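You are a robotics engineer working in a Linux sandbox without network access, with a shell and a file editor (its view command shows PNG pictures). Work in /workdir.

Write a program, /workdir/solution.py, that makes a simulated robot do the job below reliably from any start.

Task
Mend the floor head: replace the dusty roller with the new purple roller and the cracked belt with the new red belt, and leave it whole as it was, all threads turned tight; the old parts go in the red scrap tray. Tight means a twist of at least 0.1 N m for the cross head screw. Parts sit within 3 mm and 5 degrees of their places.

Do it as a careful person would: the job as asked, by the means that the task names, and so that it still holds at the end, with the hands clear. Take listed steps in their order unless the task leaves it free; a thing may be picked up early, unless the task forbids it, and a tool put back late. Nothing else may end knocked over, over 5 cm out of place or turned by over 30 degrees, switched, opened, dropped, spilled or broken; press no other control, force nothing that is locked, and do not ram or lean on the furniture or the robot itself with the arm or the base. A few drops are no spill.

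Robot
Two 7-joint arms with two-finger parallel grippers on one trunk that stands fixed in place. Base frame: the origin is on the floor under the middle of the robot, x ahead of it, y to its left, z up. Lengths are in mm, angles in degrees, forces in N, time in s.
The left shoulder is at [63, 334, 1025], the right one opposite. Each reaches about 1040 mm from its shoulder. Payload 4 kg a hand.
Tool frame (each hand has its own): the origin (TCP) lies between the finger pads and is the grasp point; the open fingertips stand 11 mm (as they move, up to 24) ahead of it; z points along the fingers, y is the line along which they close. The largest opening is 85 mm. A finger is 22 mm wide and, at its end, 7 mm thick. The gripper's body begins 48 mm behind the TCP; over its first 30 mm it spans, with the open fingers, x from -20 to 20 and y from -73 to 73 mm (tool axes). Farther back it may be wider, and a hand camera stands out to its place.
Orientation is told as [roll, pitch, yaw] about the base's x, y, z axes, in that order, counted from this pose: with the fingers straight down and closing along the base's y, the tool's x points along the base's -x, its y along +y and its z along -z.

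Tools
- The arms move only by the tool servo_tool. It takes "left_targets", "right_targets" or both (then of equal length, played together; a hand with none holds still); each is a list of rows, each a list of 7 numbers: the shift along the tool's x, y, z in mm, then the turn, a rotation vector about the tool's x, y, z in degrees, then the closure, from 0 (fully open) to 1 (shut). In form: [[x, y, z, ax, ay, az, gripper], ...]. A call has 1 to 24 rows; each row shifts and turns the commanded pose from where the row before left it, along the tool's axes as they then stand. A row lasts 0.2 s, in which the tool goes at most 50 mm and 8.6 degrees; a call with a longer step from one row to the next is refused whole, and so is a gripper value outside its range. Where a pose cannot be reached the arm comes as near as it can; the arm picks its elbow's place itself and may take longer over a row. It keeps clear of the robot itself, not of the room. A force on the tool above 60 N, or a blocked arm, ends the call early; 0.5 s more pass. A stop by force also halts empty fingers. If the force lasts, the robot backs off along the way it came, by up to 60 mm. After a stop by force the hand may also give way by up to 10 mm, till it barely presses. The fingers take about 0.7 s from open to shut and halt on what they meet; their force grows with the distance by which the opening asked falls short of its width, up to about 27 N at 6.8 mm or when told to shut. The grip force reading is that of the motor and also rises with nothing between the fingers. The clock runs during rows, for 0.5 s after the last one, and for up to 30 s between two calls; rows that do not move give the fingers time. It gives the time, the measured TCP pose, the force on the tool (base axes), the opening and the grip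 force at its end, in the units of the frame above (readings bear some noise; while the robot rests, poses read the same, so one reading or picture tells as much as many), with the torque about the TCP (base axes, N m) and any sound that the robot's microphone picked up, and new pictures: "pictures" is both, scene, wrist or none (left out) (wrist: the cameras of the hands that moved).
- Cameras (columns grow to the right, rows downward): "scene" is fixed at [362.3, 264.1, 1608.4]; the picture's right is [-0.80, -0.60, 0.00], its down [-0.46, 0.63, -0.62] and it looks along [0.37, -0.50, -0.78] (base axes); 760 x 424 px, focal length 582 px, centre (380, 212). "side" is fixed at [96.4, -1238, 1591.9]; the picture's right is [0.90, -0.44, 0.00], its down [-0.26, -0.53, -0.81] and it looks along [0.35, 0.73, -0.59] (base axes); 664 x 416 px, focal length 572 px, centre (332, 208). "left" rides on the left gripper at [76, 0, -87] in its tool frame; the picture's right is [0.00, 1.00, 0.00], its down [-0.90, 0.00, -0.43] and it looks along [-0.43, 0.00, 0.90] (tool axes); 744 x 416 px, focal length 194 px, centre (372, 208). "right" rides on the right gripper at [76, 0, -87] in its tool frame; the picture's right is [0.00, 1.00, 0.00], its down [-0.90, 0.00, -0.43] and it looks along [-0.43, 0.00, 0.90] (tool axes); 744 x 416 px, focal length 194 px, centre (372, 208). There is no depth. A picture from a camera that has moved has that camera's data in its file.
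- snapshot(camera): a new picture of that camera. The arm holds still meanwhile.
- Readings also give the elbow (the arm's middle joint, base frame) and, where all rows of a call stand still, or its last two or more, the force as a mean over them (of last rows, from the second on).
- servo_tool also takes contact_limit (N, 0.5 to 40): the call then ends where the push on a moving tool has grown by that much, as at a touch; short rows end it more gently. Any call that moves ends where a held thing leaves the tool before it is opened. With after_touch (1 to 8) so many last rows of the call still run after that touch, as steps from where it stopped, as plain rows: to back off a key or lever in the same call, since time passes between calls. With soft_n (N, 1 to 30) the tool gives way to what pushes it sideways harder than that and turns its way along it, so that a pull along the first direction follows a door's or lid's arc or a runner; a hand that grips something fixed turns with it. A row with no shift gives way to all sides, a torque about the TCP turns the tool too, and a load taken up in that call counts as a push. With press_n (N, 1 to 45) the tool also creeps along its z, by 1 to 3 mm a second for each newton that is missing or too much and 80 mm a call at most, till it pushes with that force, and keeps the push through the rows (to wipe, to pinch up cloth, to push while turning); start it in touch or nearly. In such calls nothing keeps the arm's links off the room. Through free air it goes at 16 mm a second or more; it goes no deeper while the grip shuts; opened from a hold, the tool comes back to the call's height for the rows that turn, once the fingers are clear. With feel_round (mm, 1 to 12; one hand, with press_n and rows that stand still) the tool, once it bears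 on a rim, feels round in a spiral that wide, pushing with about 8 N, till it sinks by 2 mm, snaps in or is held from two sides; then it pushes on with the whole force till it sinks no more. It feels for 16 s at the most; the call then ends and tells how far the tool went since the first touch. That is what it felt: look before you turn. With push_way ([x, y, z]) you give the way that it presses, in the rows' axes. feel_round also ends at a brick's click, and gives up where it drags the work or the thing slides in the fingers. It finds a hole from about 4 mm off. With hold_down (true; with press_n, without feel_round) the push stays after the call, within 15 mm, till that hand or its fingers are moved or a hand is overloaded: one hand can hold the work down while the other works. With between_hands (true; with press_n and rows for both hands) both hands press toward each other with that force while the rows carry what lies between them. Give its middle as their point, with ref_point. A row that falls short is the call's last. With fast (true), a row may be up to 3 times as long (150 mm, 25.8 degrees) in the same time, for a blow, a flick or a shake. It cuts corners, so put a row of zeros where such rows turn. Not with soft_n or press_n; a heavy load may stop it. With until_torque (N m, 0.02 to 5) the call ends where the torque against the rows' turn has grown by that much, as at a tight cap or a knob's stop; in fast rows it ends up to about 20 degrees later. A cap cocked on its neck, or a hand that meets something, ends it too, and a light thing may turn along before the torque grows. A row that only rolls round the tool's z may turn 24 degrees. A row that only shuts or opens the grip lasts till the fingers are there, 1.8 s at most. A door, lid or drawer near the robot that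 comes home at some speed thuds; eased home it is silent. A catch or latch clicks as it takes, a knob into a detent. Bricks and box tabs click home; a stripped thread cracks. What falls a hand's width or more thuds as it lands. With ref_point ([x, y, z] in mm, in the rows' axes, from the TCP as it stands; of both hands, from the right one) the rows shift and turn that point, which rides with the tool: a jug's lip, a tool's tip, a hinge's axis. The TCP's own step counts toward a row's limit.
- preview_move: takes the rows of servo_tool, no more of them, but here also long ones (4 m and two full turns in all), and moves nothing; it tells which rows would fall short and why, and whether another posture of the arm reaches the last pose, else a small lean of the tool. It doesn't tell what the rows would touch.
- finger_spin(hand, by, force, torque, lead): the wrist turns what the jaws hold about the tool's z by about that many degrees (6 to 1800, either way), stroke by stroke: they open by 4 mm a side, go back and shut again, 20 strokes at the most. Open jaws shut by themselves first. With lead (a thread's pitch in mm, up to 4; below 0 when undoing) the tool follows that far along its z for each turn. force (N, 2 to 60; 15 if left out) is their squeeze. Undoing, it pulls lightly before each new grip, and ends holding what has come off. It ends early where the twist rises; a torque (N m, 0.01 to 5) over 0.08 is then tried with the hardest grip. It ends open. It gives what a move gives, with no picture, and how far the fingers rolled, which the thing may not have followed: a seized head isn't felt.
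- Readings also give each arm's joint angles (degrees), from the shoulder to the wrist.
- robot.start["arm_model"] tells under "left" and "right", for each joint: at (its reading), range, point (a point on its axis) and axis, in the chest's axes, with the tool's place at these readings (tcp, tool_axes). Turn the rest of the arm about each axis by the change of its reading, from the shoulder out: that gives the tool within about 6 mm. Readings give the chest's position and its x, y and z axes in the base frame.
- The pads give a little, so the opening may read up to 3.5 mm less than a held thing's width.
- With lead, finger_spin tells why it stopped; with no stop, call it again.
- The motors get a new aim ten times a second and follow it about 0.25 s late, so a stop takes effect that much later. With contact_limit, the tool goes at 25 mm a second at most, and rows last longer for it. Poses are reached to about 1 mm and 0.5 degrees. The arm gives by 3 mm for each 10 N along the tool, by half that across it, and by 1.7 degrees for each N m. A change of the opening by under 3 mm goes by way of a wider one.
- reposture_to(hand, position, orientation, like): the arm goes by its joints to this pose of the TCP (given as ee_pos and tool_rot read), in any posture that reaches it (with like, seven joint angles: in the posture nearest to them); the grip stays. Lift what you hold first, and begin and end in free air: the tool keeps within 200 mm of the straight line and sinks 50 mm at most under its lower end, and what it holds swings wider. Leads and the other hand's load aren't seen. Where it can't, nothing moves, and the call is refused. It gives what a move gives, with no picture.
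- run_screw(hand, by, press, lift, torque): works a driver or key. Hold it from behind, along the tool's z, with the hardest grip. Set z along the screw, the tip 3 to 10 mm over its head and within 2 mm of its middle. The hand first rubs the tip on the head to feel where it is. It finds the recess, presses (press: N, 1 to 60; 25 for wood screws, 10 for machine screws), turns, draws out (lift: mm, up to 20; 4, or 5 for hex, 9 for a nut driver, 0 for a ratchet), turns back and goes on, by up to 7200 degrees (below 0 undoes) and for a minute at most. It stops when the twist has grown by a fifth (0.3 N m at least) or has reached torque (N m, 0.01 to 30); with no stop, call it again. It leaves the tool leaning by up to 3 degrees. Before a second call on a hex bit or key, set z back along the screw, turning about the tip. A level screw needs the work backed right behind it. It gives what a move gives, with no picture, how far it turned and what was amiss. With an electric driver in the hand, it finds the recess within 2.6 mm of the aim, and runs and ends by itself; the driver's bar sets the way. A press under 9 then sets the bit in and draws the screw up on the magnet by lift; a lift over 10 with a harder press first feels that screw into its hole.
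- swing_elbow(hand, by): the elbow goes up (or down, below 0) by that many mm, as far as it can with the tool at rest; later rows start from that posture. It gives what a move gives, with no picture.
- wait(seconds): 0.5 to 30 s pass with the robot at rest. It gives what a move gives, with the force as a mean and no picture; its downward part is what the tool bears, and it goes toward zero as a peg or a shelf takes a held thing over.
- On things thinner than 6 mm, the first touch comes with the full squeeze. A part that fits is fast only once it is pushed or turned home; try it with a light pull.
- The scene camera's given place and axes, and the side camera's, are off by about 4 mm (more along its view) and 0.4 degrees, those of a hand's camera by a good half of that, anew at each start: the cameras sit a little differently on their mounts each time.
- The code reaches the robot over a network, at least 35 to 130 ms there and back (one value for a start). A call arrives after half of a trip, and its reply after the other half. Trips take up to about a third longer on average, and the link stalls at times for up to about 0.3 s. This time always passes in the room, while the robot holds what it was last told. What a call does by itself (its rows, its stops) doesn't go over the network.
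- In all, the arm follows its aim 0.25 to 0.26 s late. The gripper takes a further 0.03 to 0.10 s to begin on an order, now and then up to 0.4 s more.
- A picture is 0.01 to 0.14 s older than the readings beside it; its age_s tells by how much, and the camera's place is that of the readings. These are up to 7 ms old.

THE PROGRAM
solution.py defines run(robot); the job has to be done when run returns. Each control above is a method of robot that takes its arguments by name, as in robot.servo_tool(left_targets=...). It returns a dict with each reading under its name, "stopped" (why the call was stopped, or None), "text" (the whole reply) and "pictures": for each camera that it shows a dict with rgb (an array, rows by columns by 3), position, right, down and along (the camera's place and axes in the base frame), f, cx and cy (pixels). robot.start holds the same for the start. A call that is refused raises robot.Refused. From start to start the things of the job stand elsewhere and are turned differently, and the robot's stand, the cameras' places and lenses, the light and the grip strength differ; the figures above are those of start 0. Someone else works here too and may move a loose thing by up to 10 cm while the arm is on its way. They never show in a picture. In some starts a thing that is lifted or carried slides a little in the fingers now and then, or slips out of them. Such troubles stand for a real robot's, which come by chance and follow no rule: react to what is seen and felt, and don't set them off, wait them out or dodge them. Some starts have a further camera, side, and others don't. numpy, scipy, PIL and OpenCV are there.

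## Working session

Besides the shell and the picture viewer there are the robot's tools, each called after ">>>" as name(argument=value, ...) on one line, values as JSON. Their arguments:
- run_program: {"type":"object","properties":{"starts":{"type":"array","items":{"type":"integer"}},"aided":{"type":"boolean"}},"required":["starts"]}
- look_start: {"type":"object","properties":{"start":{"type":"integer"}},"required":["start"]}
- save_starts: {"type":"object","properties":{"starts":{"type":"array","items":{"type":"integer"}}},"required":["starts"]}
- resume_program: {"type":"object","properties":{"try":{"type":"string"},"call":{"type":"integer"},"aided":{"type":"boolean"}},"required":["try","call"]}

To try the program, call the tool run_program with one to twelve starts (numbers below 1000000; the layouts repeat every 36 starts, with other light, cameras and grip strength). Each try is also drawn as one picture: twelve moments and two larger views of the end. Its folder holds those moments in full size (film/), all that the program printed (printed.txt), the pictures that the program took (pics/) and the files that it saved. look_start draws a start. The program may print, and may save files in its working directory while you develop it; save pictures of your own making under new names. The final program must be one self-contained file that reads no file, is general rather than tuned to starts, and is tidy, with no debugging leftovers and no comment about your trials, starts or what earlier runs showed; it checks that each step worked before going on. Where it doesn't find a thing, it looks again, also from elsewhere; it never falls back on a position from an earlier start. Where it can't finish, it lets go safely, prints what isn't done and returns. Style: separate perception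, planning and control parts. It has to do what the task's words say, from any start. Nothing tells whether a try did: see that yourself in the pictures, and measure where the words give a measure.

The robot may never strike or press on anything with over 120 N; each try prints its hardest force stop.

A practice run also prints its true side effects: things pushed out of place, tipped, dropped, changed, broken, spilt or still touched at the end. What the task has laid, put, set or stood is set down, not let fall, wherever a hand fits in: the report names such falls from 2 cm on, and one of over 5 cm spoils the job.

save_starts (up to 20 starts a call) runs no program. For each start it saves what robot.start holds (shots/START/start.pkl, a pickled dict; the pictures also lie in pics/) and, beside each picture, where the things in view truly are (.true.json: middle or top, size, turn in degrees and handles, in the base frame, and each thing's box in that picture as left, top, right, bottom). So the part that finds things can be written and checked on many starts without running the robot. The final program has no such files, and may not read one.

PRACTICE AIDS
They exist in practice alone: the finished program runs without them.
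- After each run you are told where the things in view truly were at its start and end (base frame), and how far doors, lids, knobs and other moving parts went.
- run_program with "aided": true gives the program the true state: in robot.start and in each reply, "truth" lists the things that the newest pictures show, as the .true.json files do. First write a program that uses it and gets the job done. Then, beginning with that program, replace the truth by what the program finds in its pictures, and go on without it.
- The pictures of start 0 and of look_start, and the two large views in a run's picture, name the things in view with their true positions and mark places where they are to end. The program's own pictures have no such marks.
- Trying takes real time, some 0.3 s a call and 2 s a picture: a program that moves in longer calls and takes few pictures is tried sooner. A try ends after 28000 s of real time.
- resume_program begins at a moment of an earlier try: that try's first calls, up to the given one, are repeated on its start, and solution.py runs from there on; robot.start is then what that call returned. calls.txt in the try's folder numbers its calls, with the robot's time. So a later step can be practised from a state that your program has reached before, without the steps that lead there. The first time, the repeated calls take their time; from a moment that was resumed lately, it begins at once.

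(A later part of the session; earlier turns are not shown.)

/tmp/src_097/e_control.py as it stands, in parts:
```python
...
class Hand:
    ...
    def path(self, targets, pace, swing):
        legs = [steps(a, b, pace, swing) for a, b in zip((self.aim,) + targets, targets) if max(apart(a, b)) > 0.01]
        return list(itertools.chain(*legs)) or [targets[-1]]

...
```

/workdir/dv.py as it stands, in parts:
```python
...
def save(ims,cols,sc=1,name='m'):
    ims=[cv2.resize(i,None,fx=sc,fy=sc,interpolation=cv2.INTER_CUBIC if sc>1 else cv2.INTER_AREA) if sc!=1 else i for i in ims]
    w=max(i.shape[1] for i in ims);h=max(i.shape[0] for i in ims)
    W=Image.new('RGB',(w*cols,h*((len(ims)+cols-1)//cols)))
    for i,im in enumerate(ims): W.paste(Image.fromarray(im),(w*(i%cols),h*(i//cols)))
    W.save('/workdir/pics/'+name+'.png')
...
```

```bash
cd /workdir; cat runs/097_start360/pics/$(ls runs/097_start360/pics | sed -n 41p) | head -c 500; echo; ls runs/097_start360/pics | grep png | tr '\n' ' ' | cut -c1-400; for s in 227 232 360; do echo; echo == $s; grep -n "snapshot\|wait" runs/097_start$s/calls.txt | awk '{if($4=="snapshot")n++; print n, $0}' | grep -B2 -A4 wait | cut -c1-60; done; sed -n 358,380p runs/097_start360/calls.txt | tr '\n' ';'
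```

```text
{"position": [701.9, -388.8, 1047.9], "right": [-0.3295, 0.9396, -0.0933], "down": [0.7292, 0.3159, 0.6069], "along": [0.5997, 0.1319, -0.7893], "f": 193.9, "cx": 372.0, "cy": 208.0, "age_s": 0.04}
000_left.png 000_right.png 000_scene.png 000_side.png 005_right.png 007_right.png 009_right.png 012_right.png 014_right.png 017_right.png 019_right.png 022_right.png 028_left.png 030_left.png 033_left.png 035_left.png 040_right.png 043_right.png 045_right.png 047_right.png 050_right.png 052_right.png 057_right.png 068_right.png 082_right.png 095_right.png 108_right.png 121_right.png 131_right.png 

== 227
51 249:249 471.4 s snapshot
52 254:254 492.2 s snapshot
52 260:260 504.9 s wait
53 267:267 519.8 s snapshot
54 269:269 521.6 s snapshot
55 271:271 523.4 s snapshot
56 273:273 525.4 s snapshot

== 232
16 38:38 77.8 s snapshot
17 42:42 90.5 s snapshot
17 47:47 98.6 s wait
18 52:52 107.7 s snapshot
19 54:54 109.2 s snapshot
20 56:56 111.1 s snapshot
21 58:58 113.0 s snapshot

== 360
71 362:362 663.8 s snapshot
72 366:366 668.7 s snapshot
72 377:377 685.3 s wait
73 382:382 693.8 s snapshot
74 384:384 695.5 s snapshot
75 388:388 700.6 s snapshot
76 396:396 713.3 s snapshot
358 660.5 s snapshot;359 662.0 s servo_tool;360 662.1 s snapshot;361 663.7 s servo_tool;362 663.8 s snapshot;363 664.3 s preview_move;364 665.6 s servo_tool;365 668.6 s servo_tool;366 668.7 s snapshot;367 671.0 s servo_tool;368 672.6 s servo_tool;369 674.5 s servo_tool;370 675.3 s servo_tool;371 676.6 s servo_tool;372 678.0 s servo_tool;373 679.9 s servo_tool;374 681.0 s servo_tool;375 682.0 s servo_tool;376 683.8 s servo_tool;377 685.3 s wait;378 688.3 s servo_tool;379 689.5 s servo_tool;380 692.4 s servo_tool;
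```

```bash
cd /workdir; cat > /tmp/v.py <<'E'
import sys; sys.path.insert(0,'/workdir')
from dv import *
ims=[]
for s,ns in ((227,(254,267)),(232,(42,52)),(360,(366,388))):
    for n in ns:
        f=glob.glob(f'runs/097_start{s}/pics/{n:03d}_*.png') or glob.glob(f'runs/097_start{s}/pics/{n+1:03d}_*.png')
        print(f); ims.append(np.array(Image.open(f[0]).convert('RGB')))
save(ims,2)
E
python /tmp/v.py
```

```text
[]Traceback (most recent call last):
  File "/tmp/v.py", line 7, in <module>
    print(f); ims.append(np.array(Image.open(f[0]).convert('RGB')))
                                             ~^^^
IndexError: list index out of range
```

View /workdir/pics/m.png

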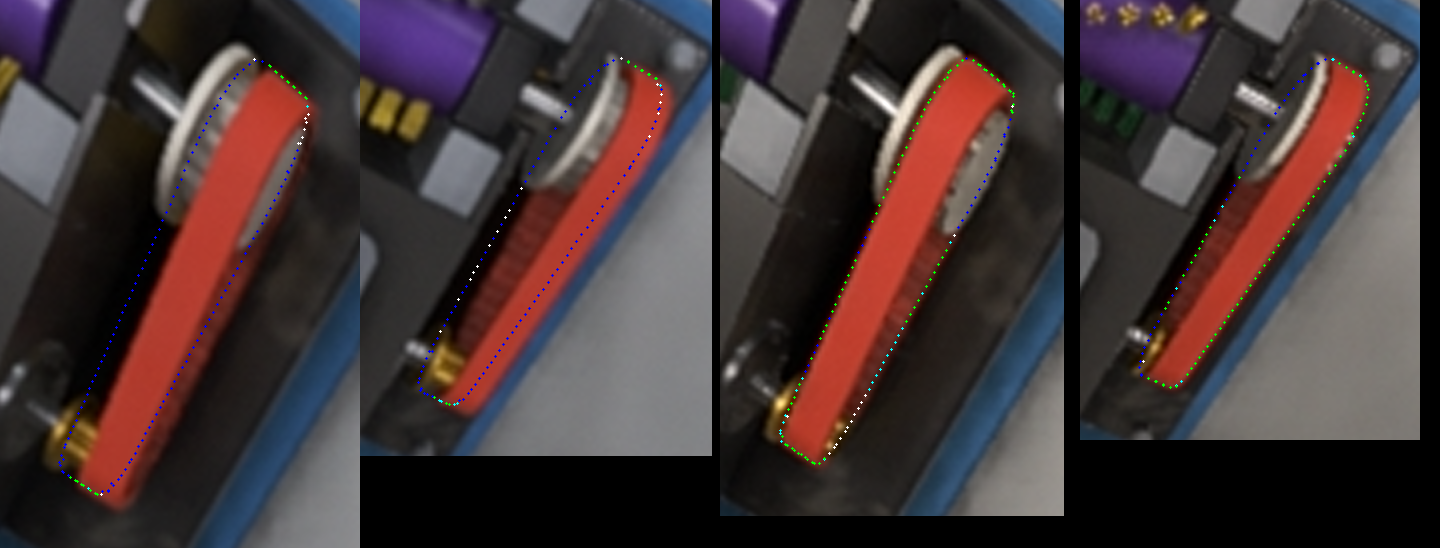

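```bash
cd /workdir; cat > /tmp/v.py <<'E'
import sys; sys.path.insert(0,'/workdir')
from dv import *
ims=[]
for s,ns in ((227,(52,53)),(232,(17,18)),(360,(72,75))):
    F=sorted(f for f in glob.glob(f'runs/097_start{s}/pics/*.png') if '/000_' not in f)
    for n in ns:
        print(F[n-1]); ims.append(np.array(Image.open(F[n-1]).convert('RGB')))
save(ims,2,name='setbacks097')
E
python /tmp/v.py
```

```text
runs/097_start227/pics/292_right.png
runs/097_start227/pics/306_right.png
runs/097_start232/pics/052_right.png
runs/097_start232/pics/065_right.png
runs/097_start360/pics/412_right.png
runs/097_start360/pics/435_right.png
```

View /workdir/pics/setbacks097.png

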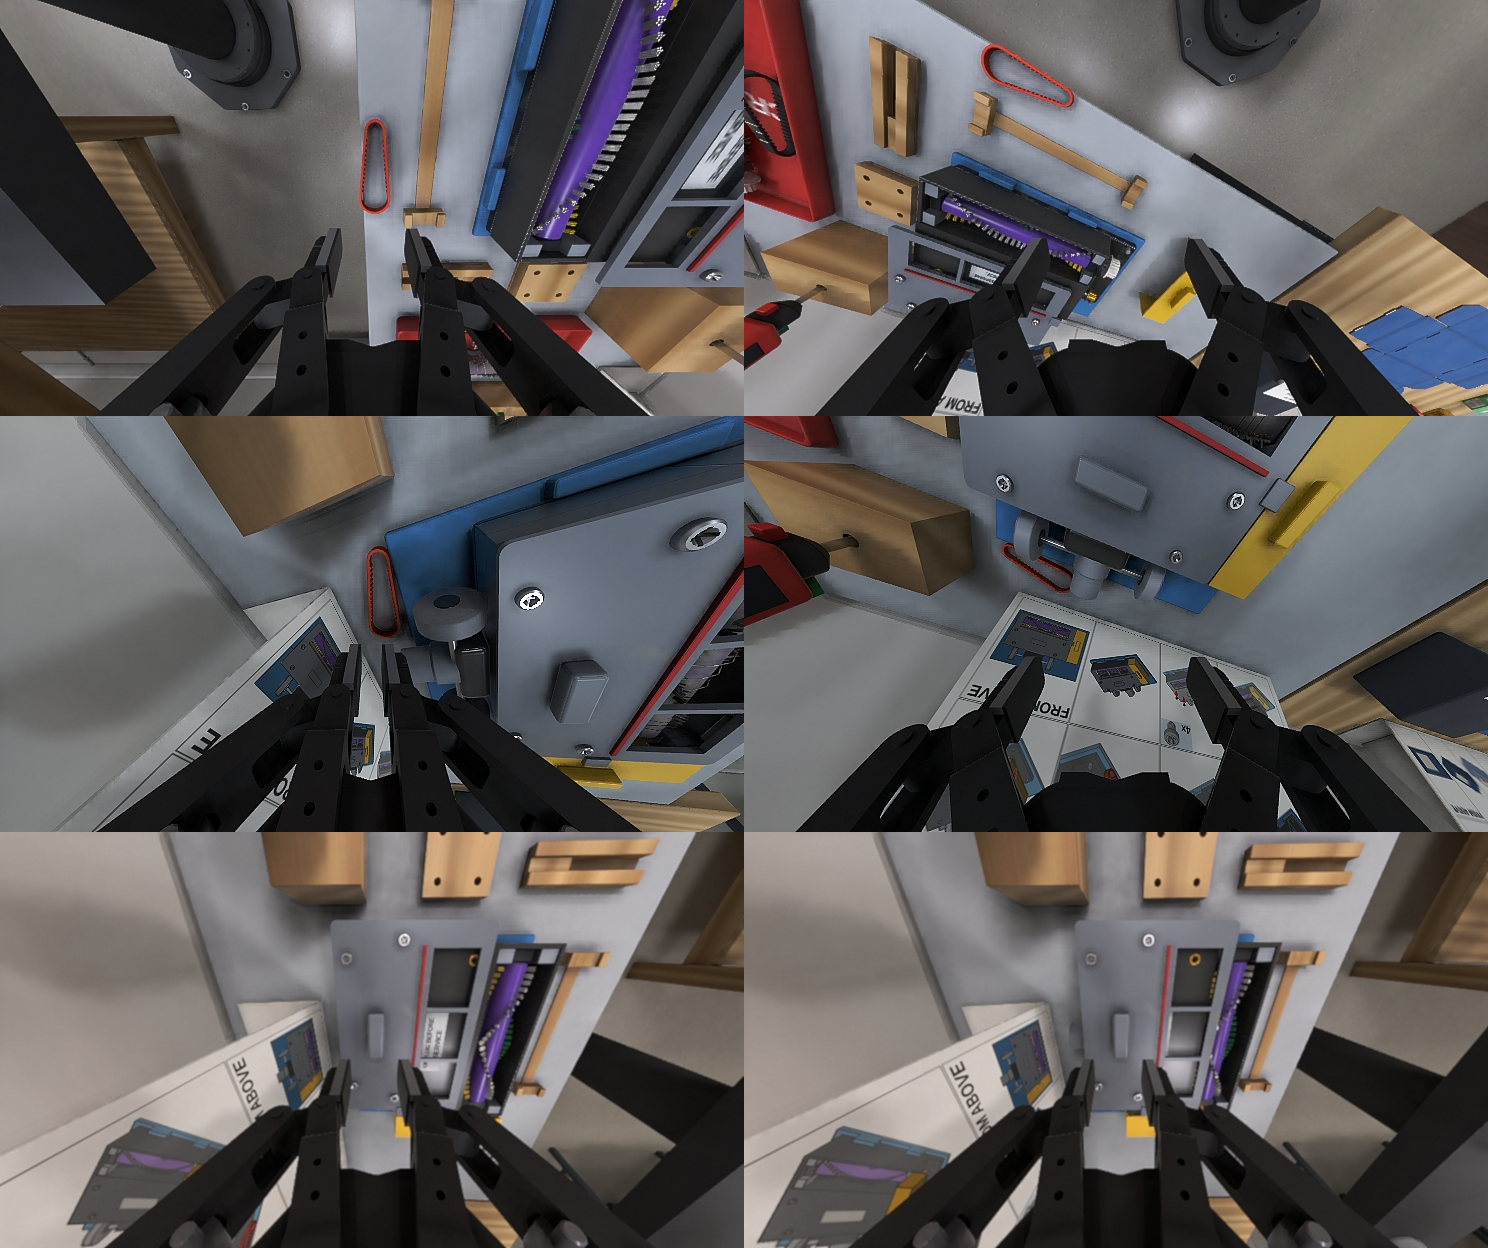

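>>> run_program(starts=[233,234,235,253,254,262,267,272,273,280,282,286])

```text
start 233: the program ran to its end; ended at 944 s after 502 calls; force stops 0; side effects: none; picture: runs/098_start233/film.png
truly, at the start (base frame, mm): purple roller middle [552.0, -248.0, 743.0], turned -90.0 degrees; red belt middle [593.0, -390.0, 724.0], turned -122.0 degrees; yellow belt cover middle [685.0, -146.0, 767.0], turned -90.0 degrees; grey sole plate middle [685.0, -263.0, 786.0], turned -90.0 degrees; dusty roller middle [647.0, -253.0, 760.0], turned -90.0 degrees; scrap top [658.0, -570.0, 724.0], turned -90.0 degrees; yellow bristle strip middle [610.0, -725.0, 785.0], turned -90.0 degrees; green bristle strip middle [660.0, -725.0, 785.0], turned -90.0 degrees; red scrap tray middle [658.0, -570.0, 732.0], turned -90.0 degrees; green bristle strip middle [710.0, -725.0, 785.0], turned -90.0 degrees; electric cross screwdriver middle [829.0, -460.0, 879.0], turned -90.0 degrees; yellow bristle strip middle [760.0, -725.0, 785.0], turned -90.0 degrees
truly, at the end (base frame, mm): purple roller middle [647.0, -253.0, 760.0], turned -90.0 degrees; red belt middle [676.0, -149.0, 760.0], turned -90.0 degrees; yellow belt cover middle [685.0, -146.0, 767.0], turned -90.0 degrees; grey sole plate middle [685.0, -264.0, 786.0], turned -90.0 degrees; cross head screw middle [693.0, -188.0, 781.0], turned 13.0 degrees; dusty roller middle [658.0, -586.0, 742.0], turned 180.0 degrees; cracked belt middle [656.0, -545.0, 737.0], turned -90.0 degrees; scrap top [658.0, -569.0, 724.0], turned -90.0 degrees; blue mailer right front ear middle [477.0, 461.0, 721.0], turned to -0.0 degrees (shut 90.0, open 0.0); blue mailer right wall top middle [560.0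, 415.0, 721.0], turned to 0.0 degrees (shut 90.0, open 0.0); blue mailer right inner wall middle [560.0, 381.0, 721.0], turned to 0.0 degrees (shut 90.0, open 0.0); blue mailer right outer wall middle [560.0, 450.0, 721.0], turned to -0.0 degrees (shut 90.0, open 0.0); electric cross screwdriver middle [831.0, -462.0, 879.0], turned -90.0 degrees; red scrap tray middle [658.0, -569.0, 732.0], turned -90.0 degrees; blue mailer front wall middle [475.0, 580.0, 721.0], turned to 0.0 degrees (shut 90.0, open 0.0); yellow bristle strip middle [610.0, -725.0, 785.0], turned -90.0 degrees
truly, parts that move: blue mailer right front ear turns from 90 (shut) to 0 (open) degrees: -0 at the start, -0 to -0 on the way, -0 at the end; blue mailer right wall top turns from 90 (shut) to 0 (open) degrees: 0 at the start, 0 to 0 on the way, 0 at the end; blue mailer right inner wall turns from 90 (shut) to 0 (open) degrees: 0 at the start, 0 to 0 on the way, 0 at the end; blue mailer right outer wall turns from 90 (shut) to 0 (open) degrees: -0 at the start, -0 to -0 on the way, -0 at the end; blue mailer front wall turns from 90 (shut) to 0 (open) degrees: 0 at the start, 0 to 0 on the way, 0 at the end; way bar (green end pushed in: it drives in; red: o slides from -5 (shut) to 5 (open) mm: -5 at the start, -5 to 5 on the way, 5 at the end; electric cross screwdriver shaft turns from 0 (shut) to 360 (open) degrees: 0 at the start, 0 to 11330.3 on the way, 3033.7 at the end
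The floor head is mended.

start 234: the program ran to its end; ended at 979 s after 510 calls; force stops 0; side effects: none; picture: runs/098_start234/film.png
truly, at the start (base frame, mm): purple roller middle [552.0, -248.0, 743.0], turned -90.0 degrees; red belt middle [509.0, -340.0, 724.0], turned -124.0 degrees; yellow belt cover middle [685.0, -146.0, 767.0], turned -90.0 degrees; grey sole plate middle [685.0, -263.0, 786.0], turned -90.0 degrees; cross head screw middle [693.0, -188.0, 781.0], turned -90.0 degrees; cross head screw middle [741.0, -205.0, 781.0], turned -90.0 degrees; dusty roller middle [647.0, -253.0, 760.0], turned -90.0 degrees; scrap top [658.0, -570.0, 724.0], turned -90.0 degrees; electric cross screwdriver middle [829.0, -460.0, 879.0], turned -90.0 degrees; red scrap tray middle [658.0, -570.0, 732.0], turned -90.0 degrees; way bar (green end pushed in: it drives in; red: o middle [834.0, -460.0, 828.0], slid to -5.0 (shut -5.0, open 5.0); address label middle [713.0, 250.0, 795.0], turned -90.0 degrees; yellow bristle strip middle [610.0, -725.0, 785.0], turned -90.0 degrees; electric cross screwdriver shaft middle [828.0, -460.0, 775.0], turned to 0.0 degrees (shut 0.0, open 360.0); green bristle strip middle [660.0, -725.0, 785.0], turned -90.0 degrees; green bristle strip middle [710.0, -725.0, 785.0], turned -90.0 degrees
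truly, at the end (base frame, mm): purple roller middle [647.0, -254.0, 760.0], turned -90.0 degrees; red belt middle [676.0, -149.0, 760.0], turned -90.0 degrees; yellow belt cover middle [685.0, -146.0, 767.0], turned -90.0 degrees; grey sole plate middle [685.0, -263.0, 786.0], turned -90.0 degrees; cross head screw middle [693.0, -188.0, 781.0], turned -4.0 degrees; cross head screw middle [741.0, -205.0, 781.0], turned 161.0 degrees; dusty roller middle [659.0, -586.0, 742.0], turned 0.0 degrees; cracked belt middle [659.0, -545.0, 737.0], turned -90.0 degrees; scrap top [658.0, -571.0, 724.0], turned -90.0 degrees; blue mailer right front ear middle [477.0, 461.0, 721.0], turned to -0.0 degrees (shut 90.0, open 0.0); blue mailer right wall top middle [560.0, 415.0, 721.0], turned to 0.0 degrees (shut 90.0, open 0.0); blue mailer right inner wall middle [560.0, 381.0, 721.0], turned to 0.0 degrees (shut 90.0, open 0.0); blue mailer right outer wall middle [560.0, 450.0, 721.0], turned to -0.0 degrees (shut 90.0, open 0.0); electric cross screwdriver middle [830.0, -458.0, 879.0], turned -90.0 degrees; red scrap tray middle [658.0, -571.0, 732.0], turned -90.0 degrees; yellow bristle strip middle [610.0, -725.0, 785.0], turned -90.0 degrees
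truly, parts that move: way bar (green end pushed in: it drives in; red: o slides from -5 (shut) to 5 (open) mm: -5 at the start, -5 to 5 on the way, 5 at the end; electric cross screwdriver shaft turns from 0 (shut) to 360 (open) degrees: 0 at the start, 0 to 11278.9 on the way, 4143.9 at the end; blue mailer right front ear turns from 90 (shut) to 0 (open) degrees: -0 at the start, -0 to -0 on the way, -0 at the end; blue mailer right wall top turns from 90 (shut) to 0 (open) degrees: 0 at the start, 0 to 0 on the way, 0 at the end; blue mailer right inner wall turns from 90 (shut) to 0 (open) degrees: 0 at the start, 0 to 0 on the way, 0 at the end; blue mailer right outer wall turns from 90 (shut) to 0 (open) degrees: -0 at the start, -0 to -0 on the way, -0 at the end; blue mailer front wall turns from 90 (shut) to 0 (open) degrees: 0 at the start, 0 to 0 on the way, 0 at the end
The floor head is mended.

start 235: the program ran to its end; ended at 965 s after 484 calls; force stops 0; side effects: none; picture: runs/098_start235/film.png
truly, at the start (base frame, mm): purple roller middle [552.0, -248.0, 743.0], turned -90.0 degrees; red belt middle [841.0, -357.0, 724.0], turned 41.0 degrees; yellow belt cover middle [685.0, -146.0, 767.0], turned -90.0 degrees; grey sole plate middle [685.0, -263.0, 786.0], turned -90.0 degrees; cross head screw middle [693.0, -188.0, 781.0], turned -90.0 degrees; cross head screw middle [693.0, -354.0, 781.0], turned -90.0 degrees; cross head screw middle [741.0, -205.0, 781.0], turned -90.0 degrees; dusty roller middle [647.0, -253.0, 760.0], turned -90.0 degrees; scrap top [658.0, -570.0, 724.0], turned -90.0 degrees; electric cross screwdriver middle [829.0, -460.0, 879.0], turned -90.0 degrees; red scrap tray middle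 [658.0, -570.0, 732.0], turned -90.0 degrees; yellow bristle strip middle [610.0, -725.0, 785.0], turned -90.0 degrees; green bristle strip middle [660.0, -725.0, 785.0], turned -90.0 degrees
truly, at the end (base frame, mm): purple roller middle [647.0, -253.0, 760.0], turned -90.0 degrees; red belt middle [676.0, -149.0, 760.0], turned -89.0 degrees; yellow belt cover middle [685.0, -146.0, 767.0], turned -90.0 degrees; grey sole plate middle [685.0, -264.0, 786.0], turned -90.0 degrees; cross head screw middle [693.0, -188.0, 781.0], turned 68.0 degrees; cross head screw middle [693.0, -354.0, 781.0], turned -120.0 degrees; cross head screw middle [741.0, -205.0, 781.0], turned -101.0 degrees; dusty roller middle [659.0, -586.0, 742.0], turned -180.0 degrees; cracked belt middle [659.0, -545.0, 737.0], turned -90.0 degrees; scrap top [659.0, -571.0, 724.0], turned -90.0 degrees; blue mailer right front ear middle [477.0, 461.0, 721.0], turned to -0.0 degrees (shut 90.0, open 0.0); blue mailer right wall top middle [560.0, 415.0, 721.0], turned to 0.0 degrees (shut 90.0, open 0.0); blue mailer right inner wall middle [560.0, 381.0, 721.0], turned to 0.0 degrees (shut 90.0, open 0.0); blue mailer right outer wall middle [560.0, 450.0, 721.0], turned to -0.0 degrees (shut 90.0, open 0.0); electric cross screwdriver middle [830.0, -459.0, 879.0], turned -90.0 degrees; red scrap tray middle [659.0, -571.0, 732.0], turned -90.0 degrees
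truly, parts that move: blue mailer right front ear turns from 90 (shut) to 0 (open) degrees: -0 at the start, -0 to -0 on the way, -0 at the end; blue mailer right wall top turns from 90 (shut) to 0 (open) degrees: 0 at the start, 0 to 0 on the way, 0 at the end; blue mailer right inner wall turns from 90 (shut) to 0 (open) degrees: 0 at the start, 0 to 0 on the way, 0 at the end; blue mailer right outer wall turns from 90 (shut) to 0 (open) degrees: -0 at the start, -0 to -0 on the way, -0 at the end; blue mailer front wall turns from 90 (shut) to 0 (open) degrees: 0 at the start, 0 to 0 on the way, 0 at the end; way bar (green end pushed in: it drives in; red: o slides from -5 (shut) to 5 (open) mm: -5 at the start, -5 to 5 on the way, 5 at the end; electric cross screwdriver shaft turns from 0 (shut) to 360 (open) degrees: 0 at the start, 0 to 11649.6 on the way, 4603.1 at the end; blue mailer right back ear turns from 90 (shut) to 0 (open) degrees: 0 at the start, 0 to 0 on the way, 0 at the end
The floor head is mended.

start 253: the program ran to its end; ended at 839 s after 450 calls; force stops 0; side effects: none; picture: runs/098_start253/film.png
truly, at the start (base frame, mm): purple roller middle [552.0, -248.0, 743.0], turned -90.0 degrees; red belt middle [619.0, -402.0, 733.0], turned 72.0 degrees; yellow belt cover middle [685.0, -146.0, 767.0], turned -90.0 degrees; grey sole plate middle [685.0, -263.0, 786.0], turned -90.0 degrees; cross head screw middle [693.0, -188.0, 781.0], turned -90.0 degrees; cross head screw middle [741.0, -205.0, 781.0], turned -90.0 degrees; dusty roller middle [647.0, -253.0, 760.0], turned -90.0 degrees; scrap top [658.0, -570.0, 724.0], turned -90.0 degrees; yellow bristle strip middle [610.0, -725.0, 785.0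], turned -90.0 degrees; green bristle strip middle [660.0, -725.0, 785.0], turned -90.0 degrees; red scrap tray middle [658.0, -570.0, 732.0], turned -90.0 degrees; electric cross screwdriver middle [829.0, -460.0, 879.0], turned -90.0 degrees; green bristle strip middle [710.0, -725.0, 785.0], turned -90.0 degrees; way bar (green end pushed in: it drives in; red: o middle [834.0, -460.0, 828.0], slid to -5.0 (shut -5.0, open 5.0); yellow bristle strip middle [760.0, -725.0, 785.0], turned -90.0 degrees; electric cross screwdriver shaft middle [828.0, -460.0, 775.0], turned to 0.0 degrees (shut 0.0, open 360.0)
truly, at the end (base frame, mm): purple roller middle [647.0, -253.0, 760.0], turned -90.0 degrees; red belt middle [675.0, -149.0, 760.0], turned -90.0 degrees; yellow belt cover middle [686.0, -146.0, 767.0], turned -90.0 degrees; grey sole plate middle [685.0, -263.0, 786.0], turned -90.0 degrees; cross head screw middle [693.0, -188.0, 781.0], turned -20.0 degrees; cross head screw middle [741.0, -205.0, 781.0], turned 103.0 degrees; dusty roller middle [656.0, -594.0, 742.0], turned -1.0 degrees; cracked belt middle [656.0, -545.0, 737.0], turned -91.0 degrees; scrap top [658.0, -572.0, 724.0], turned -90.0 degrees; blue mailer right front ear middle [476.0, 461.0, 721.0], turned to -0.0 degrees (shut 90.0, open 0.0); blue mailer right wall top middle [560.0, 415.0, 721.0], turned to 0.0 degrees (shut 90.0, open 0.0); blue mailer right inner wall middle [560.0, 381.0, 721.0], turned to 0.0 degrees (shut 90.0, open 0.0); blue mailer right outer wall middle [560.0, 450.0, 721.0], turned to -0.0 degrees (shut 90.0, open 0.0); electric cross screwdriver middle [830.0, -461.0, 879.0], turned -90.0 degrees; red scrap tray middle [658.0, -572.0, 732.0], turned -90.0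 degrees; blue mailer front wall middle [475.0, 580.0, 721.0], turned to 0.0 degrees (shut 90.0, open 0.0)
truly, parts that move: way bar (green end pushed in: it drives in; red: o slides from -5 (shut) to 5 (open) mm: -5 at the start, -5 to 5 on the way, 5 at the end; electric cross screwdriver shaft turns from 0 (shut) to 360 (open) degrees: 0 at the start, 0 to 12134.9 on the way, 5018.3 at the end; blue mailer right front ear turns from 90 (shut) to 0 (open) degrees: -0 at the start, -0 to -0 on the way, -0 at the end; blue mailer right wall top turns from 90 (shut) to 0 (open) degrees: 0 at the start, 0 to 0 on the way, 0 at the end; blue mailer right inner wall turns from 90 (shut) to 0 (open) degrees: 0 at the start, 0 to 0 on the way, 0 at the end; blue mailer right outer wall turns from 90 (shut) to 0 (open) degrees: -0 at the start, -0 to -0 on the way, -0 at the end; blue mailer front wall turns from 90 (shut) to 0 (open) degrees: 0 at the start, 0 to 0 on the way, 0 at the end
The floor head is mended.

start 254: the program ran to its end; ended at 911 s after 478 calls; force stops 0; side effects: none; picture: runs/098_start254/film.png
truly, at the start (base frame, mm): purple roller middle [694.0, -57.0, 738.0], turned 170.0 degrees; red belt middle [504.0, -199.0, 724.0], turned -110.0 degrees; yellow belt cover middle [685.0, -146.0, 767.0], turned -90.0 degrees; grey sole plate middle [685.0, -263.0, 786.0], turned -90.0 degrees; dusty roller middle [647.0, -253.0, 760.0], turned -90.0 degrees; scrap top [658.0, -570.0, 724.0], turned -90.0 degrees; address label middle [713.0, 250.0, 795.0], turned -90.0 degrees; electric cross screwdriver middle [829.0, -460.0, 879.0], turned -90.0 degrees; red scrap tray middle [658.0, -570.0, 732.0], turned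 -90.0 degrees; yellow bristle strip middle [610.0, -725.0, 785.0], turned -90.0 degrees; way bar (green end pushed in: it drives in; red: o middle [834.0, -460.0, 828.0], slid to -5.0 (shut -5.0, open 5.0); label feeder middle [761.0, 250.0, 757.0], turned -90.0 degrees; blue mailer right inner wall middle [560.0, 381.0, 721.0], turned to 0.0 degrees (shut 90.0, open 0.0); green bristle strip middle [660.0, -725.0, 785.0], turned -90.0 degrees
truly, at the end (base frame, mm): purple roller middle [647.0, -253.0, 760.0], turned -90.0 degrees; red belt middle [675.0, -148.0, 760.0], turned -91.0 degrees; yellow belt cover middle [685.0, -146.0, 767.0], turned -90.0 degrees; grey sole plate middle [685.0, -263.0, 786.0], turned -90.0 degrees; cross head screw middle [693.0, -188.0, 781.0], turned 110.0 degrees; dusty roller middle [662.0, -588.0, 743.0], turned -179.0 degrees; cracked belt middle [661.0, -543.0, 737.0], turned -90.0 degrees; scrap top [658.0, -570.0, 724.0], turned -90.0 degrees; blue mailer right front ear middle [476.0, 461.0, 721.0], turned to -0.0 degrees (shut 90.0, open 0.0); blue mailer right wall top middle [560.0, 415.0, 721.0], turned to 0.0 degrees (shut 90.0, open 0.0); blue mailer right inner wall middle [560.0, 381.0, 721.0], turned to 0.0 degrees (shut 90.0, open 0.0); blue mailer right outer wall middle [560.0, 450.0, 721.0], turned to -0.0 degrees (shut 90.0, open 0.0); electric cross screwdriver middle [831.0, -460.0, 879.0], turned -90.0 degrees; red scrap tray middle [658.0, -570.0, 732.0], turned -90.0 degrees; yellow bristle strip middle [610.0, -725.0, 785.0], turned -90.0 degrees; blue mailer front wall middle [475.0, 580.0, 721.0], turned to 0.0 degrees (shut 90.0, open 0.0)
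truly, parts that move: way bar (green end pushed in: it drives in; red: o slides from -5 (shut) to 5 (open) mm: -5 at the start, -5 to 5 on the way, 5 at the end; blue mailer right inner wall turns from 90 (shut) to 0 (open) degrees: 0 at the start, 0 to 0 on the way, 0 at the end; blue mailer right front ear turns from 90 (shut) to 0 (open) degrees: -0 at the start, -0 to -0 on the way, -0 at the end; blue mailer right wall top turns from 90 (shut) to 0 (open) degrees: 0 at the start, 0 to 0 on the way, 0 at the end; blue mailer right outer wall turns from 90 (shut) to 0 (open) degrees: -0 at the start, -0 to -0 on the way, -0 at the end; blue mailer front wall turns from 90 (shut) to 0 (open) degrees: 0 at the start, 0 to 0 on the way, 0 at the end; blue mailer right back ear turns from 90 (shut) to 0 (open) degrees: 0 at the start, 0 to 0 on the way, 0 at the end; electric cross screwdriver shaft turns from 0 (shut) to 360 (open) degrees: 0 at the start, 0 to 13312 on the way, 6227.7 at the end
The floor head is mended.

start 262: the program ran to its end; ended at 817 s after 435 calls; force stops 0; side effects: none; picture: runs/098_start262/film.png
truly, at the start (base frame, mm): purple roller middle [674.0, -68.0, 738.0], turned 6.0 degrees; red belt middle [584.0, -435.0, 741.0], turned -90.0 degrees; yellow belt cover middle [685.0, -146.0, 767.0], turned -90.0 degrees; grey sole plate middle [685.0, -263.0, 786.0], turned -90.0 degrees; cross head screw middle [693.0, -188.0, 781.0], turned -90.0 degrees; cross head screw middle [741.0, -205.0, 781.0], turned -90.0 degrees; cross head screw middle [741.0, -340.0, 781.0], turned -90.0 degrees; dusty roller middle [647.0, -253.0, 760.0], turned -90.0 degrees; scrap top [658.0, -570.0, 724.0], turned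 -90.0 degrees; address label middle [713.0, 250.0, 795.0], turned -90.0 degrees; yellow bristle strip middle [610.0, -725.0, 785.0], turned -90.0 degrees; red scrap tray middle [658.0, -570.0, 732.0], turned -90.0 degrees; electric cross screwdriver middle [829.0, -460.0, 879.0], turned -90.0 degrees; label feeder middle [761.0, 250.0, 757.0], turned -90.0 degrees
truly, at the end (base frame, mm): purple roller middle [647.0, -253.0, 760.0], turned -90.0 degrees; red belt middle [676.0, -149.0, 760.0], turned -89.0 degrees; yellow belt cover middle [685.0, -146.0, 767.0], turned -90.0 degrees; grey sole plate middle [685.0, -263.0, 786.0], turned -90.0 degrees; cross head screw middle [693.0, -188.0, 781.0], turned -74.0 degrees; cross head screw middle [741.0, -205.0, 781.0], turned 64.0 degrees; cross head screw middle [741.0, -340.0, 781.0], turned 62.0 degrees; dusty roller middle [662.0, -584.0, 742.0], turned 0.0 degrees; cracked belt middle [659.0, -544.0, 737.0], turned -89.0 degrees; scrap top [659.0, -570.0, 724.0], turned -90.0 degrees; blue mailer right front ear middle [476.0, 461.0, 721.0], turned to -0.0 degrees (shut 90.0, open 0.0); blue mailer right inner wall middle [560.0, 381.0, 721.0], turned to 0.0 degrees (shut 90.0, open 0.0); blue mailer right wall top middle [560.0, 415.0, 721.0], turned to 0.0 degrees (shut 90.0, open 0.0); blue mailer right outer wall middle [560.0, 450.0, 721.0], turned to -0.0 degrees (shut 90.0, open 0.0); electric cross screwdriver middle [829.0, -457.0, 879.0], turned -89.0 degrees; red scrap tray middle [659.0, -570.0, 732.0], turned -90.0 degrees
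truly, parts that move: blue mailer right front ear turns from 90 (shut) to 0 (open) degrees: -0 at the start, -0 to -0 on the way, -0 at the end; blue mailer right wall top turns from 90 (shut) to 0 (open) degrees: 0 at the start, 0 to 0 on the way, 0 at the end; blue mailer right inner wall turns from 90 (shut) to 0 (open) degrees: 0 at the start, 0 to 0 on the way, 0 at the end; blue mailer right outer wall turns from 90 (shut) to 0 (open) degrees: -0 at the start, -0 to -0 on the way, -0 at the end; blue mailer front wall turns from 90 (shut) to 0 (open) degrees: 0 at the start, 0 to 0 on the way, 0 at the end; blue mailer right back ear turns from 90 (shut) to 0 (open) degrees: 0 at the start, 0 to 0 on the way, 0 at the end; way bar (green end pushed in: it drives in; red: o slides from -5 (shut) to 5 (open) mm: -5 at the start, -5 to 5 on the way, 5 at the end; electric cross screwdriver shaft turns from 0 (shut) to 360 (open) degrees: 0 at the start, 0 to 11582.3 on the way, 4560.9 at the end
The floor head is mended.

start 267: the program ran to its end; ended at 1022 s after 524 calls; force stops 0; side effects: none; picture: runs/098_start267/film.png
truly, at the start (base frame, mm): purple roller middle [717.0, -46.0, 738.0], turned -3.0 degrees; red belt middle [582.0, -404.0, 724.0], turned -30.0 degrees; yellow belt cover middle [685.0, -146.0, 767.0], turned -90.0 degrees; grey sole plate middle [685.0, -263.0, 786.0], turned -90.0 degrees; dusty roller middle [647.0, -253.0, 760.0], turned -90.0 degrees; scrap top [658.0, -570.0, 724.0], turned -90.0 degrees; electric cross screwdriver middle [829.0, -460.0, 879.0], turned -90.0 degrees; red scrap tray middle [658.0, -570.0, 732.0], turned -90.0 degrees; address label middle [713.0, 250.0, 795.0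], turned -90.0 degrees; way bar (green end pushed in: it drives in; red: o middle [834.0, -460.0, 828.0], slid to -5.0 (shut -5.0, open 5.0); electric cross screwdriver shaft middle [828.0, -460.0, 775.0], turned to 0.0 degrees (shut 0.0, open 360.0); yellow bristle strip middle [610.0, -725.0, 785.0], turned -90.0 degrees; label feeder middle [761.0, 250.0, 757.0], turned -90.0 degrees; green bristle strip middle [660.0, -725.0, 785.0], turned -90.0 degrees
truly, at the end (base frame, mm): purple roller middle [647.0, -253.0, 760.0], turned -90.0 degrees; red belt middle [675.0, -149.0, 760.0], turned -90.0 degrees; yellow belt cover middle [685.0, -146.0, 767.0], turned -90.0 degrees; grey sole plate middle [685.0, -263.0, 786.0], turned -90.0 degrees; cross head screw middle [693.0, -188.0, 781.0], turned -85.0 degrees; dusty roller middle [658.0, -586.0, 742.0], turned -179.0 degrees; cracked belt middle [660.0, -545.0, 737.0], turned -89.0 degrees; scrap top [658.0, -570.0, 724.0], turned -90.0 degrees; blue mailer right front ear middle [477.0, 461.0, 721.0], turned to -0.0 degrees (shut 90.0, open 0.0); blue mailer right wall top middle [560.0, 415.0, 721.0], turned to 0.0 degrees (shut 90.0, open 0.0); blue mailer right inner wall middle [560.0, 381.0, 721.0], turned to 0.0 degrees (shut 90.0, open 0.0); blue mailer right outer wall middle [560.0, 450.0, 721.0], turned to -0.0 degrees (shut 90.0, open 0.0); electric cross screwdriver middle [830.0, -458.0, 879.0], turned -89.0 degrees; red scrap tray middle [658.0, -570.0, 732.0], turned -90.0 degrees; yellow bristle strip middle [610.0, -725.0, 785.0], turned -90.0 degrees; blue mailer front wall middle [475.0, 580.0, 721.0], turned to 0.0 degrees (shut 90.0, open 0.0)
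truly, parts that move: way bar (green end pushed in: it drives in; red: o slides from -5 (shut) to 5 (open) mm: -5 at the start, -5 to 5 on the way, 5 at the end; electric cross screwdriver shaft turns from 0 (shut) to 360 (open) degrees: 0 at the start, 0 to 12934.2 on the way, 5862.4 at the end; blue mailer right front ear turns from 90 (shut) to 0 (open) degrees: -0 at the start, -0 to -0 on the way, -0 at the end; blue mailer right wall top turns from 90 (shut) to 0 (open) degrees: 0 at the start, 0 to 0 on the way, 0 at the end; blue mailer right inner wall turns from 90 (shut) to 0 (open) degrees: 0 at the start, 0 to 0 on the way, 0 at the end; blue mailer right outer wall turns from 90 (shut) to 0 (open) degrees: -0 at the start, -0 to -0 on the way, -0 at the end; blue mailer front wall turns from 90 (shut) to 0 (open) degrees: 0 at the start, 0 to 0 on the way, 0 at the end; blue mailer right back ear turns from 90 (shut) to 0 (open) degrees: 0 at the start, 0 to 0 on the way, 0 at the end
The floor head is mended.

start 272: the program ran to its end; ended at 1327 s after 665 calls; force stops 0; side effects: none; picture: runs/098_start272/film.png
truly, at the start (base frame, mm): purple roller middle [604.0, -30.0, 738.0], turned -28.0 degrees; red belt middle [539.0, -486.0, 724.0], turned 148.0 degrees; yellow belt cover middle [685.0, -146.0, 767.0], turned -90.0 degrees; grey sole plate middle [685.0, -263.0, 786.0], turned -90.0 degrees; dusty roller middle [647.0, -253.0, 760.0], turned -90.0 degrees; scrap top [658.0, -570.0, 724.0], turned -90.0 degrees; address label middle [713.0, 250.0, 795.0], turned -90.0 degrees; label feeder middle [761.0, 250.0, 757.0], turned -90.0 degrees
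truly, at the end (base frame, mm): purple roller middle [647.0, -253.0, 760.0], turned -90.0 degrees; red belt middle [676.0, -149.0, 760.0], turned -89.0 degrees; yellow belt cover middle [590.0, 139.0, 747.0], turned -85.0 degrees; grey sole plate middle [749.0, -281.0, 792.0], turned -90.0 degrees; cross head screw middle [758.0, -206.0, 787.0], turned -161.0 degrees; cross head screw middle [806.0, -223.0, 788.0], turned -89.0 degrees; dusty roller middle [657.0, -589.0, 743.0], turned -1.0 degrees; cracked belt middle [655.0, -547.0, 737.0], turned -91.0 degrees; scrap top [659.0, -571.0, 724.0], turned -90.0 degrees; blue mailer right front ear middle [477.0, 461.0, 721.0], turned to -0.0 degrees (shut 90.0, open 0.0); blue mailer right wall top middle [560.0, 415.0, 721.0], turned to 0.0 degrees (shut 90.0, open 0.0); blue mailer right inner wall middle [560.0, 381.0, 721.0], turned to 0.0 degrees (shut 90.0, open 0.0); blue mailer right outer wall middle [560.0, 450.0, 721.0], turned to -0.0 degrees (shut 90.0, open 0.0); red scrap tray middle [659.0, -571.0, 732.0], turned -90.0 degrees; electric cross screwdriver middle [830.0, -462.0, 879.0], turned -91.0 degrees; yellow bristle strip middle [610.0, -725.0, 785.0], turned -90.0 degrees
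truly, parts that move: blue mailer right front ear turns from 90 (shut) to 0 (open) degrees: -0 at the start, -0 to -0 on the way, -0 at the end; blue mailer right wall top turns from 90 (shut) to 0 (open) degrees: 0 at the start, 0 to 0 on the way, 0 at the end; blue mailer right inner wall turns from 90 (shut) to 0 (open) degrees: 0 at the start, 0 to 0 on the way, 0 at the end; blue mailer right outer wall turns from 90 (shut) to 0 (open) degrees: -0 at the start, -0 to -0 on the way, -0 at the end; blue mailer front wall turns from 90 (shut) to 0 (open) degrees: 0 at the start, 0 to 0 on the way, 0 at the end; blue mailer right back ear turns from 90 (shut) to 0 (open) degrees: 0 at the start, 0 to 0 on the way, 0 at the end; blue mailer back wall turns from 90 (shut) to 0 (open) degrees: -0 at the start, -0 to -0 on the way, -0 at the end; blue mailer left front ear turns from 90 (shut) to 0 (open) degrees: -0 at the start, -0 to -0 on the way, -0 at the end
Stopped because the belt cover is not to be seen. Not done: put the belt cover back; put the sole plate back; tighten the screws; put the screwdriver back; take the hands clear.

start 273: the program ran to its end; ended at 875 s after 463 calls; force stops 0; side effects: none; picture: runs/098_start273/film.png
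truly, at the start (base frame, mm): purple roller middle [552.0, -248.0, 743.0], turned -90.0 degrees; red belt middle [617.0, -486.0, 733.0], turned 106.0 degrees; yellow belt cover middle [685.0, -146.0, 767.0], turned -90.0 degrees; grey sole plate middle [685.0, -263.0, 786.0], turned -90.0 degrees; cross head screw middle [693.0, -188.0, 781.0], turned -90.0 degrees; cross head screw middle [741.0, -205.0, 781.0], turned -90.0 degrees; cross head screw middle [741.0, -340.0, 781.0], turned -90.0 degrees; dusty roller middle [647.0, -253.0, 760.0], turned -90.0 degrees; scrap top [658.0, -570.0, 724.0], turned -90.0 degrees; red scrap tray middle [658.0, -570.0, 732.0], turned -90.0 degrees; electric cross screwdriver middle [829.0, -460.0, 879.0], turned -90.0 degrees; yellow bristle strip middle [610.0, -725.0, 785.0], turned -90.0 degrees
truly, at the end (base frame, mm): purple roller middle [647.0, -253.0, 760.0], turned -90.0 degrees; red belt middle [677.0, -149.0, 760.0], turned -90.0 degrees; yellow belt cover middle [686.0, -146.0, 767.0], turned -90.0 degrees; grey sole plate middle [685.0, -263.0, 786.0], turned -90.0 degrees; cross head screw middle [693.0, -188.0, 781.0], turned 160.0 degrees; cross head screw middle [741.0, -205.0, 781.0], turned 144.0 degrees; cross head screw middle [741.0, -340.0, 781.0], turned 36.0 degrees; dusty roller middle [660.0, -583.0, 742.0], turned 0.0 degrees; cracked belt middle [662.0, -542.0, 737.0], turned -90.0 degrees; scrap top [658.0, -570.0, 724.0], turned -90.0 degrees; blue mailer right front ear middle [476.0, 461.0, 721.0], turned to -0.0 degrees (shut 90.0, open 0.0); blue mailer right wall top middle [560.0, 415.0, 721.0], turned to 0.0 degrees (shut 90.0, open 0.0); blue mailer right inner wall middle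 [560.0, 381.0, 721.0], turned to 0.0 degrees (shut 90.0, open 0.0); blue mailer right outer wall middle [560.0, 450.0, 721.0], turned to -0.0 degrees (shut 90.0, open 0.0); electric cross screwdriver middle [829.0, -459.0, 879.0], turned -90.0 degrees; red scrap tray middle [658.0, -570.0, 732.0], turned -90.0 degrees
truly, parts that move: blue mailer right front ear turns from 90 (shut) to 0 (open) degrees: -0 at the start, -0 to -0 on the way, -0 at the end; blue mailer right wall top turns from 90 (shut) to 0 (open) degrees: 0 at the start, 0 to 0 on the way, 0 at the end; blue mailer right inner wall turns from 90 (shut) to 0 (open) degrees: 0 at the start, 0 to 0 on the way, 0 at the end; blue mailer right outer wall turns from 90 (shut) to 0 (open) degrees: -0 at the start, -0 to -0 on the way, -0 at the end; blue mailer front wall turns from 90 (shut) to 0 (open) degrees: 0 at the start, 0 to 0 on the way, 0 at the end; blue mailer right back ear turns from 90 (shut) to 0 (open) degrees: 0 at the start, 0 to 0 on the way, 0 at the end; way bar (green end pushed in: it drives in; red: o slides from -5 (shut) to 5 (open) mm: -5 at the start, -5 to 5 on the way, 5 at the end; electric cross screwdriver shaft turns from 0 (shut) to 360 (open) degrees: 0 at the start, 0 to 11107.4 on the way, 4066.3 at the end
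The floor head is mended.

start 280: the program ran to its end; ended at 828 s after 434 calls; force stops 0; side effects: none; picture: runs/098_start280/film.png
truly, at the start (base frame, mm): purple roller middle [552.0, -298.0, 743.0], turned -90.0 degrees; red belt middle [584.0, -485.0, 741.0], turned -90.0 degrees; yellow belt cover middle [685.0, -196.0, 767.0], turned -90.0 degrees; grey sole plate middle [685.0, -313.0, 786.0], turned -90.0 degrees; cross head screw middle [693.0, -238.0, 781.0], turned -90.0 degrees; cross head screw middle [693.0, -404.0, 781.0], turned -90.0 degrees; cross head screw middle [741.0, -255.0, 781.0], turned -90.0 degrees; cross head screw middle [741.0, -390.0, 781.0], turned -90.0 degrees; dusty roller middle [647.0, -303.0, 760.0], turned -90.0 degrees; scrap top [658.0, -620.0, 724.0], turned -90.0 degrees; yellow bristle strip middle [610.0, -775.0, 785.0], turned -90.0 degrees; red scrap tray middle [658.0, -620.0, 732.0], turned -90.0 degrees; green bristle strip middle [660.0, -775.0, 785.0], turned -90.0 degrees; electric cross screwdriver middle [829.0, -510.0, 879.0], turned -90.0 degrees; green bristle strip middle [710.0, -775.0, 785.0], turned -90.0 degrees; way bar (green end pushed in: it drives in; red: o middle [834.0, -510.0, 828.0], slid to -5.0 (shut -5.0, open 5.0)
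truly, at the end (base frame, mm): purple roller middle [647.0, -304.0, 760.0], turned -90.0 degrees; red belt middle [676.0, -199.0, 760.0], turned -90.0 degrees; yellow belt cover middle [685.0, -196.0, 767.0], turned -90.0 degrees; grey sole plate middle [685.0, -313.0, 786.0], turned -90.0 degrees; cross head screw middle [693.0, -238.0, 781.0], turned 164.0 degrees; cross head screw middle [693.0, -404.0, 781.0], turned -142.0 degrees; cross head screw middle [741.0, -255.0, 781.0], turned 32.0 degrees; cross head screw middle [741.0, -390.0, 781.0], turned -171.0 degrees; dusty roller middle [660.0, -635.0, 742.0], turned 1.0 degrees; cracked belt middle [661.0, -595.0, 737.0], turned -89.0 degrees; scrap top [658.0, -620.0, 724.0], turned -90.0 degrees; blue mailer right front ear middle [477.0, 411.0, 721.0], turned to -0.0 degrees (shut 90.0, open 0.0); blue mailer right outer wall middle [560.0, 400.0, 721.0], turned to -0.0 degrees (shut 90.0, open 0.0); blue mailer front wall middle [475.0, 530.0, 721.0], turned to 0.0 degrees (shut 90.0, open 0.0); blue mailer right wall top middle [560.0, 365.0, 721.0], turned to 0.0 degrees (shut 90.0, open 0.0); blue mailer right inner wall middle [560.0, 331.0, 721.0], turned to 0.0 degrees (shut 90.0, open 0.0)
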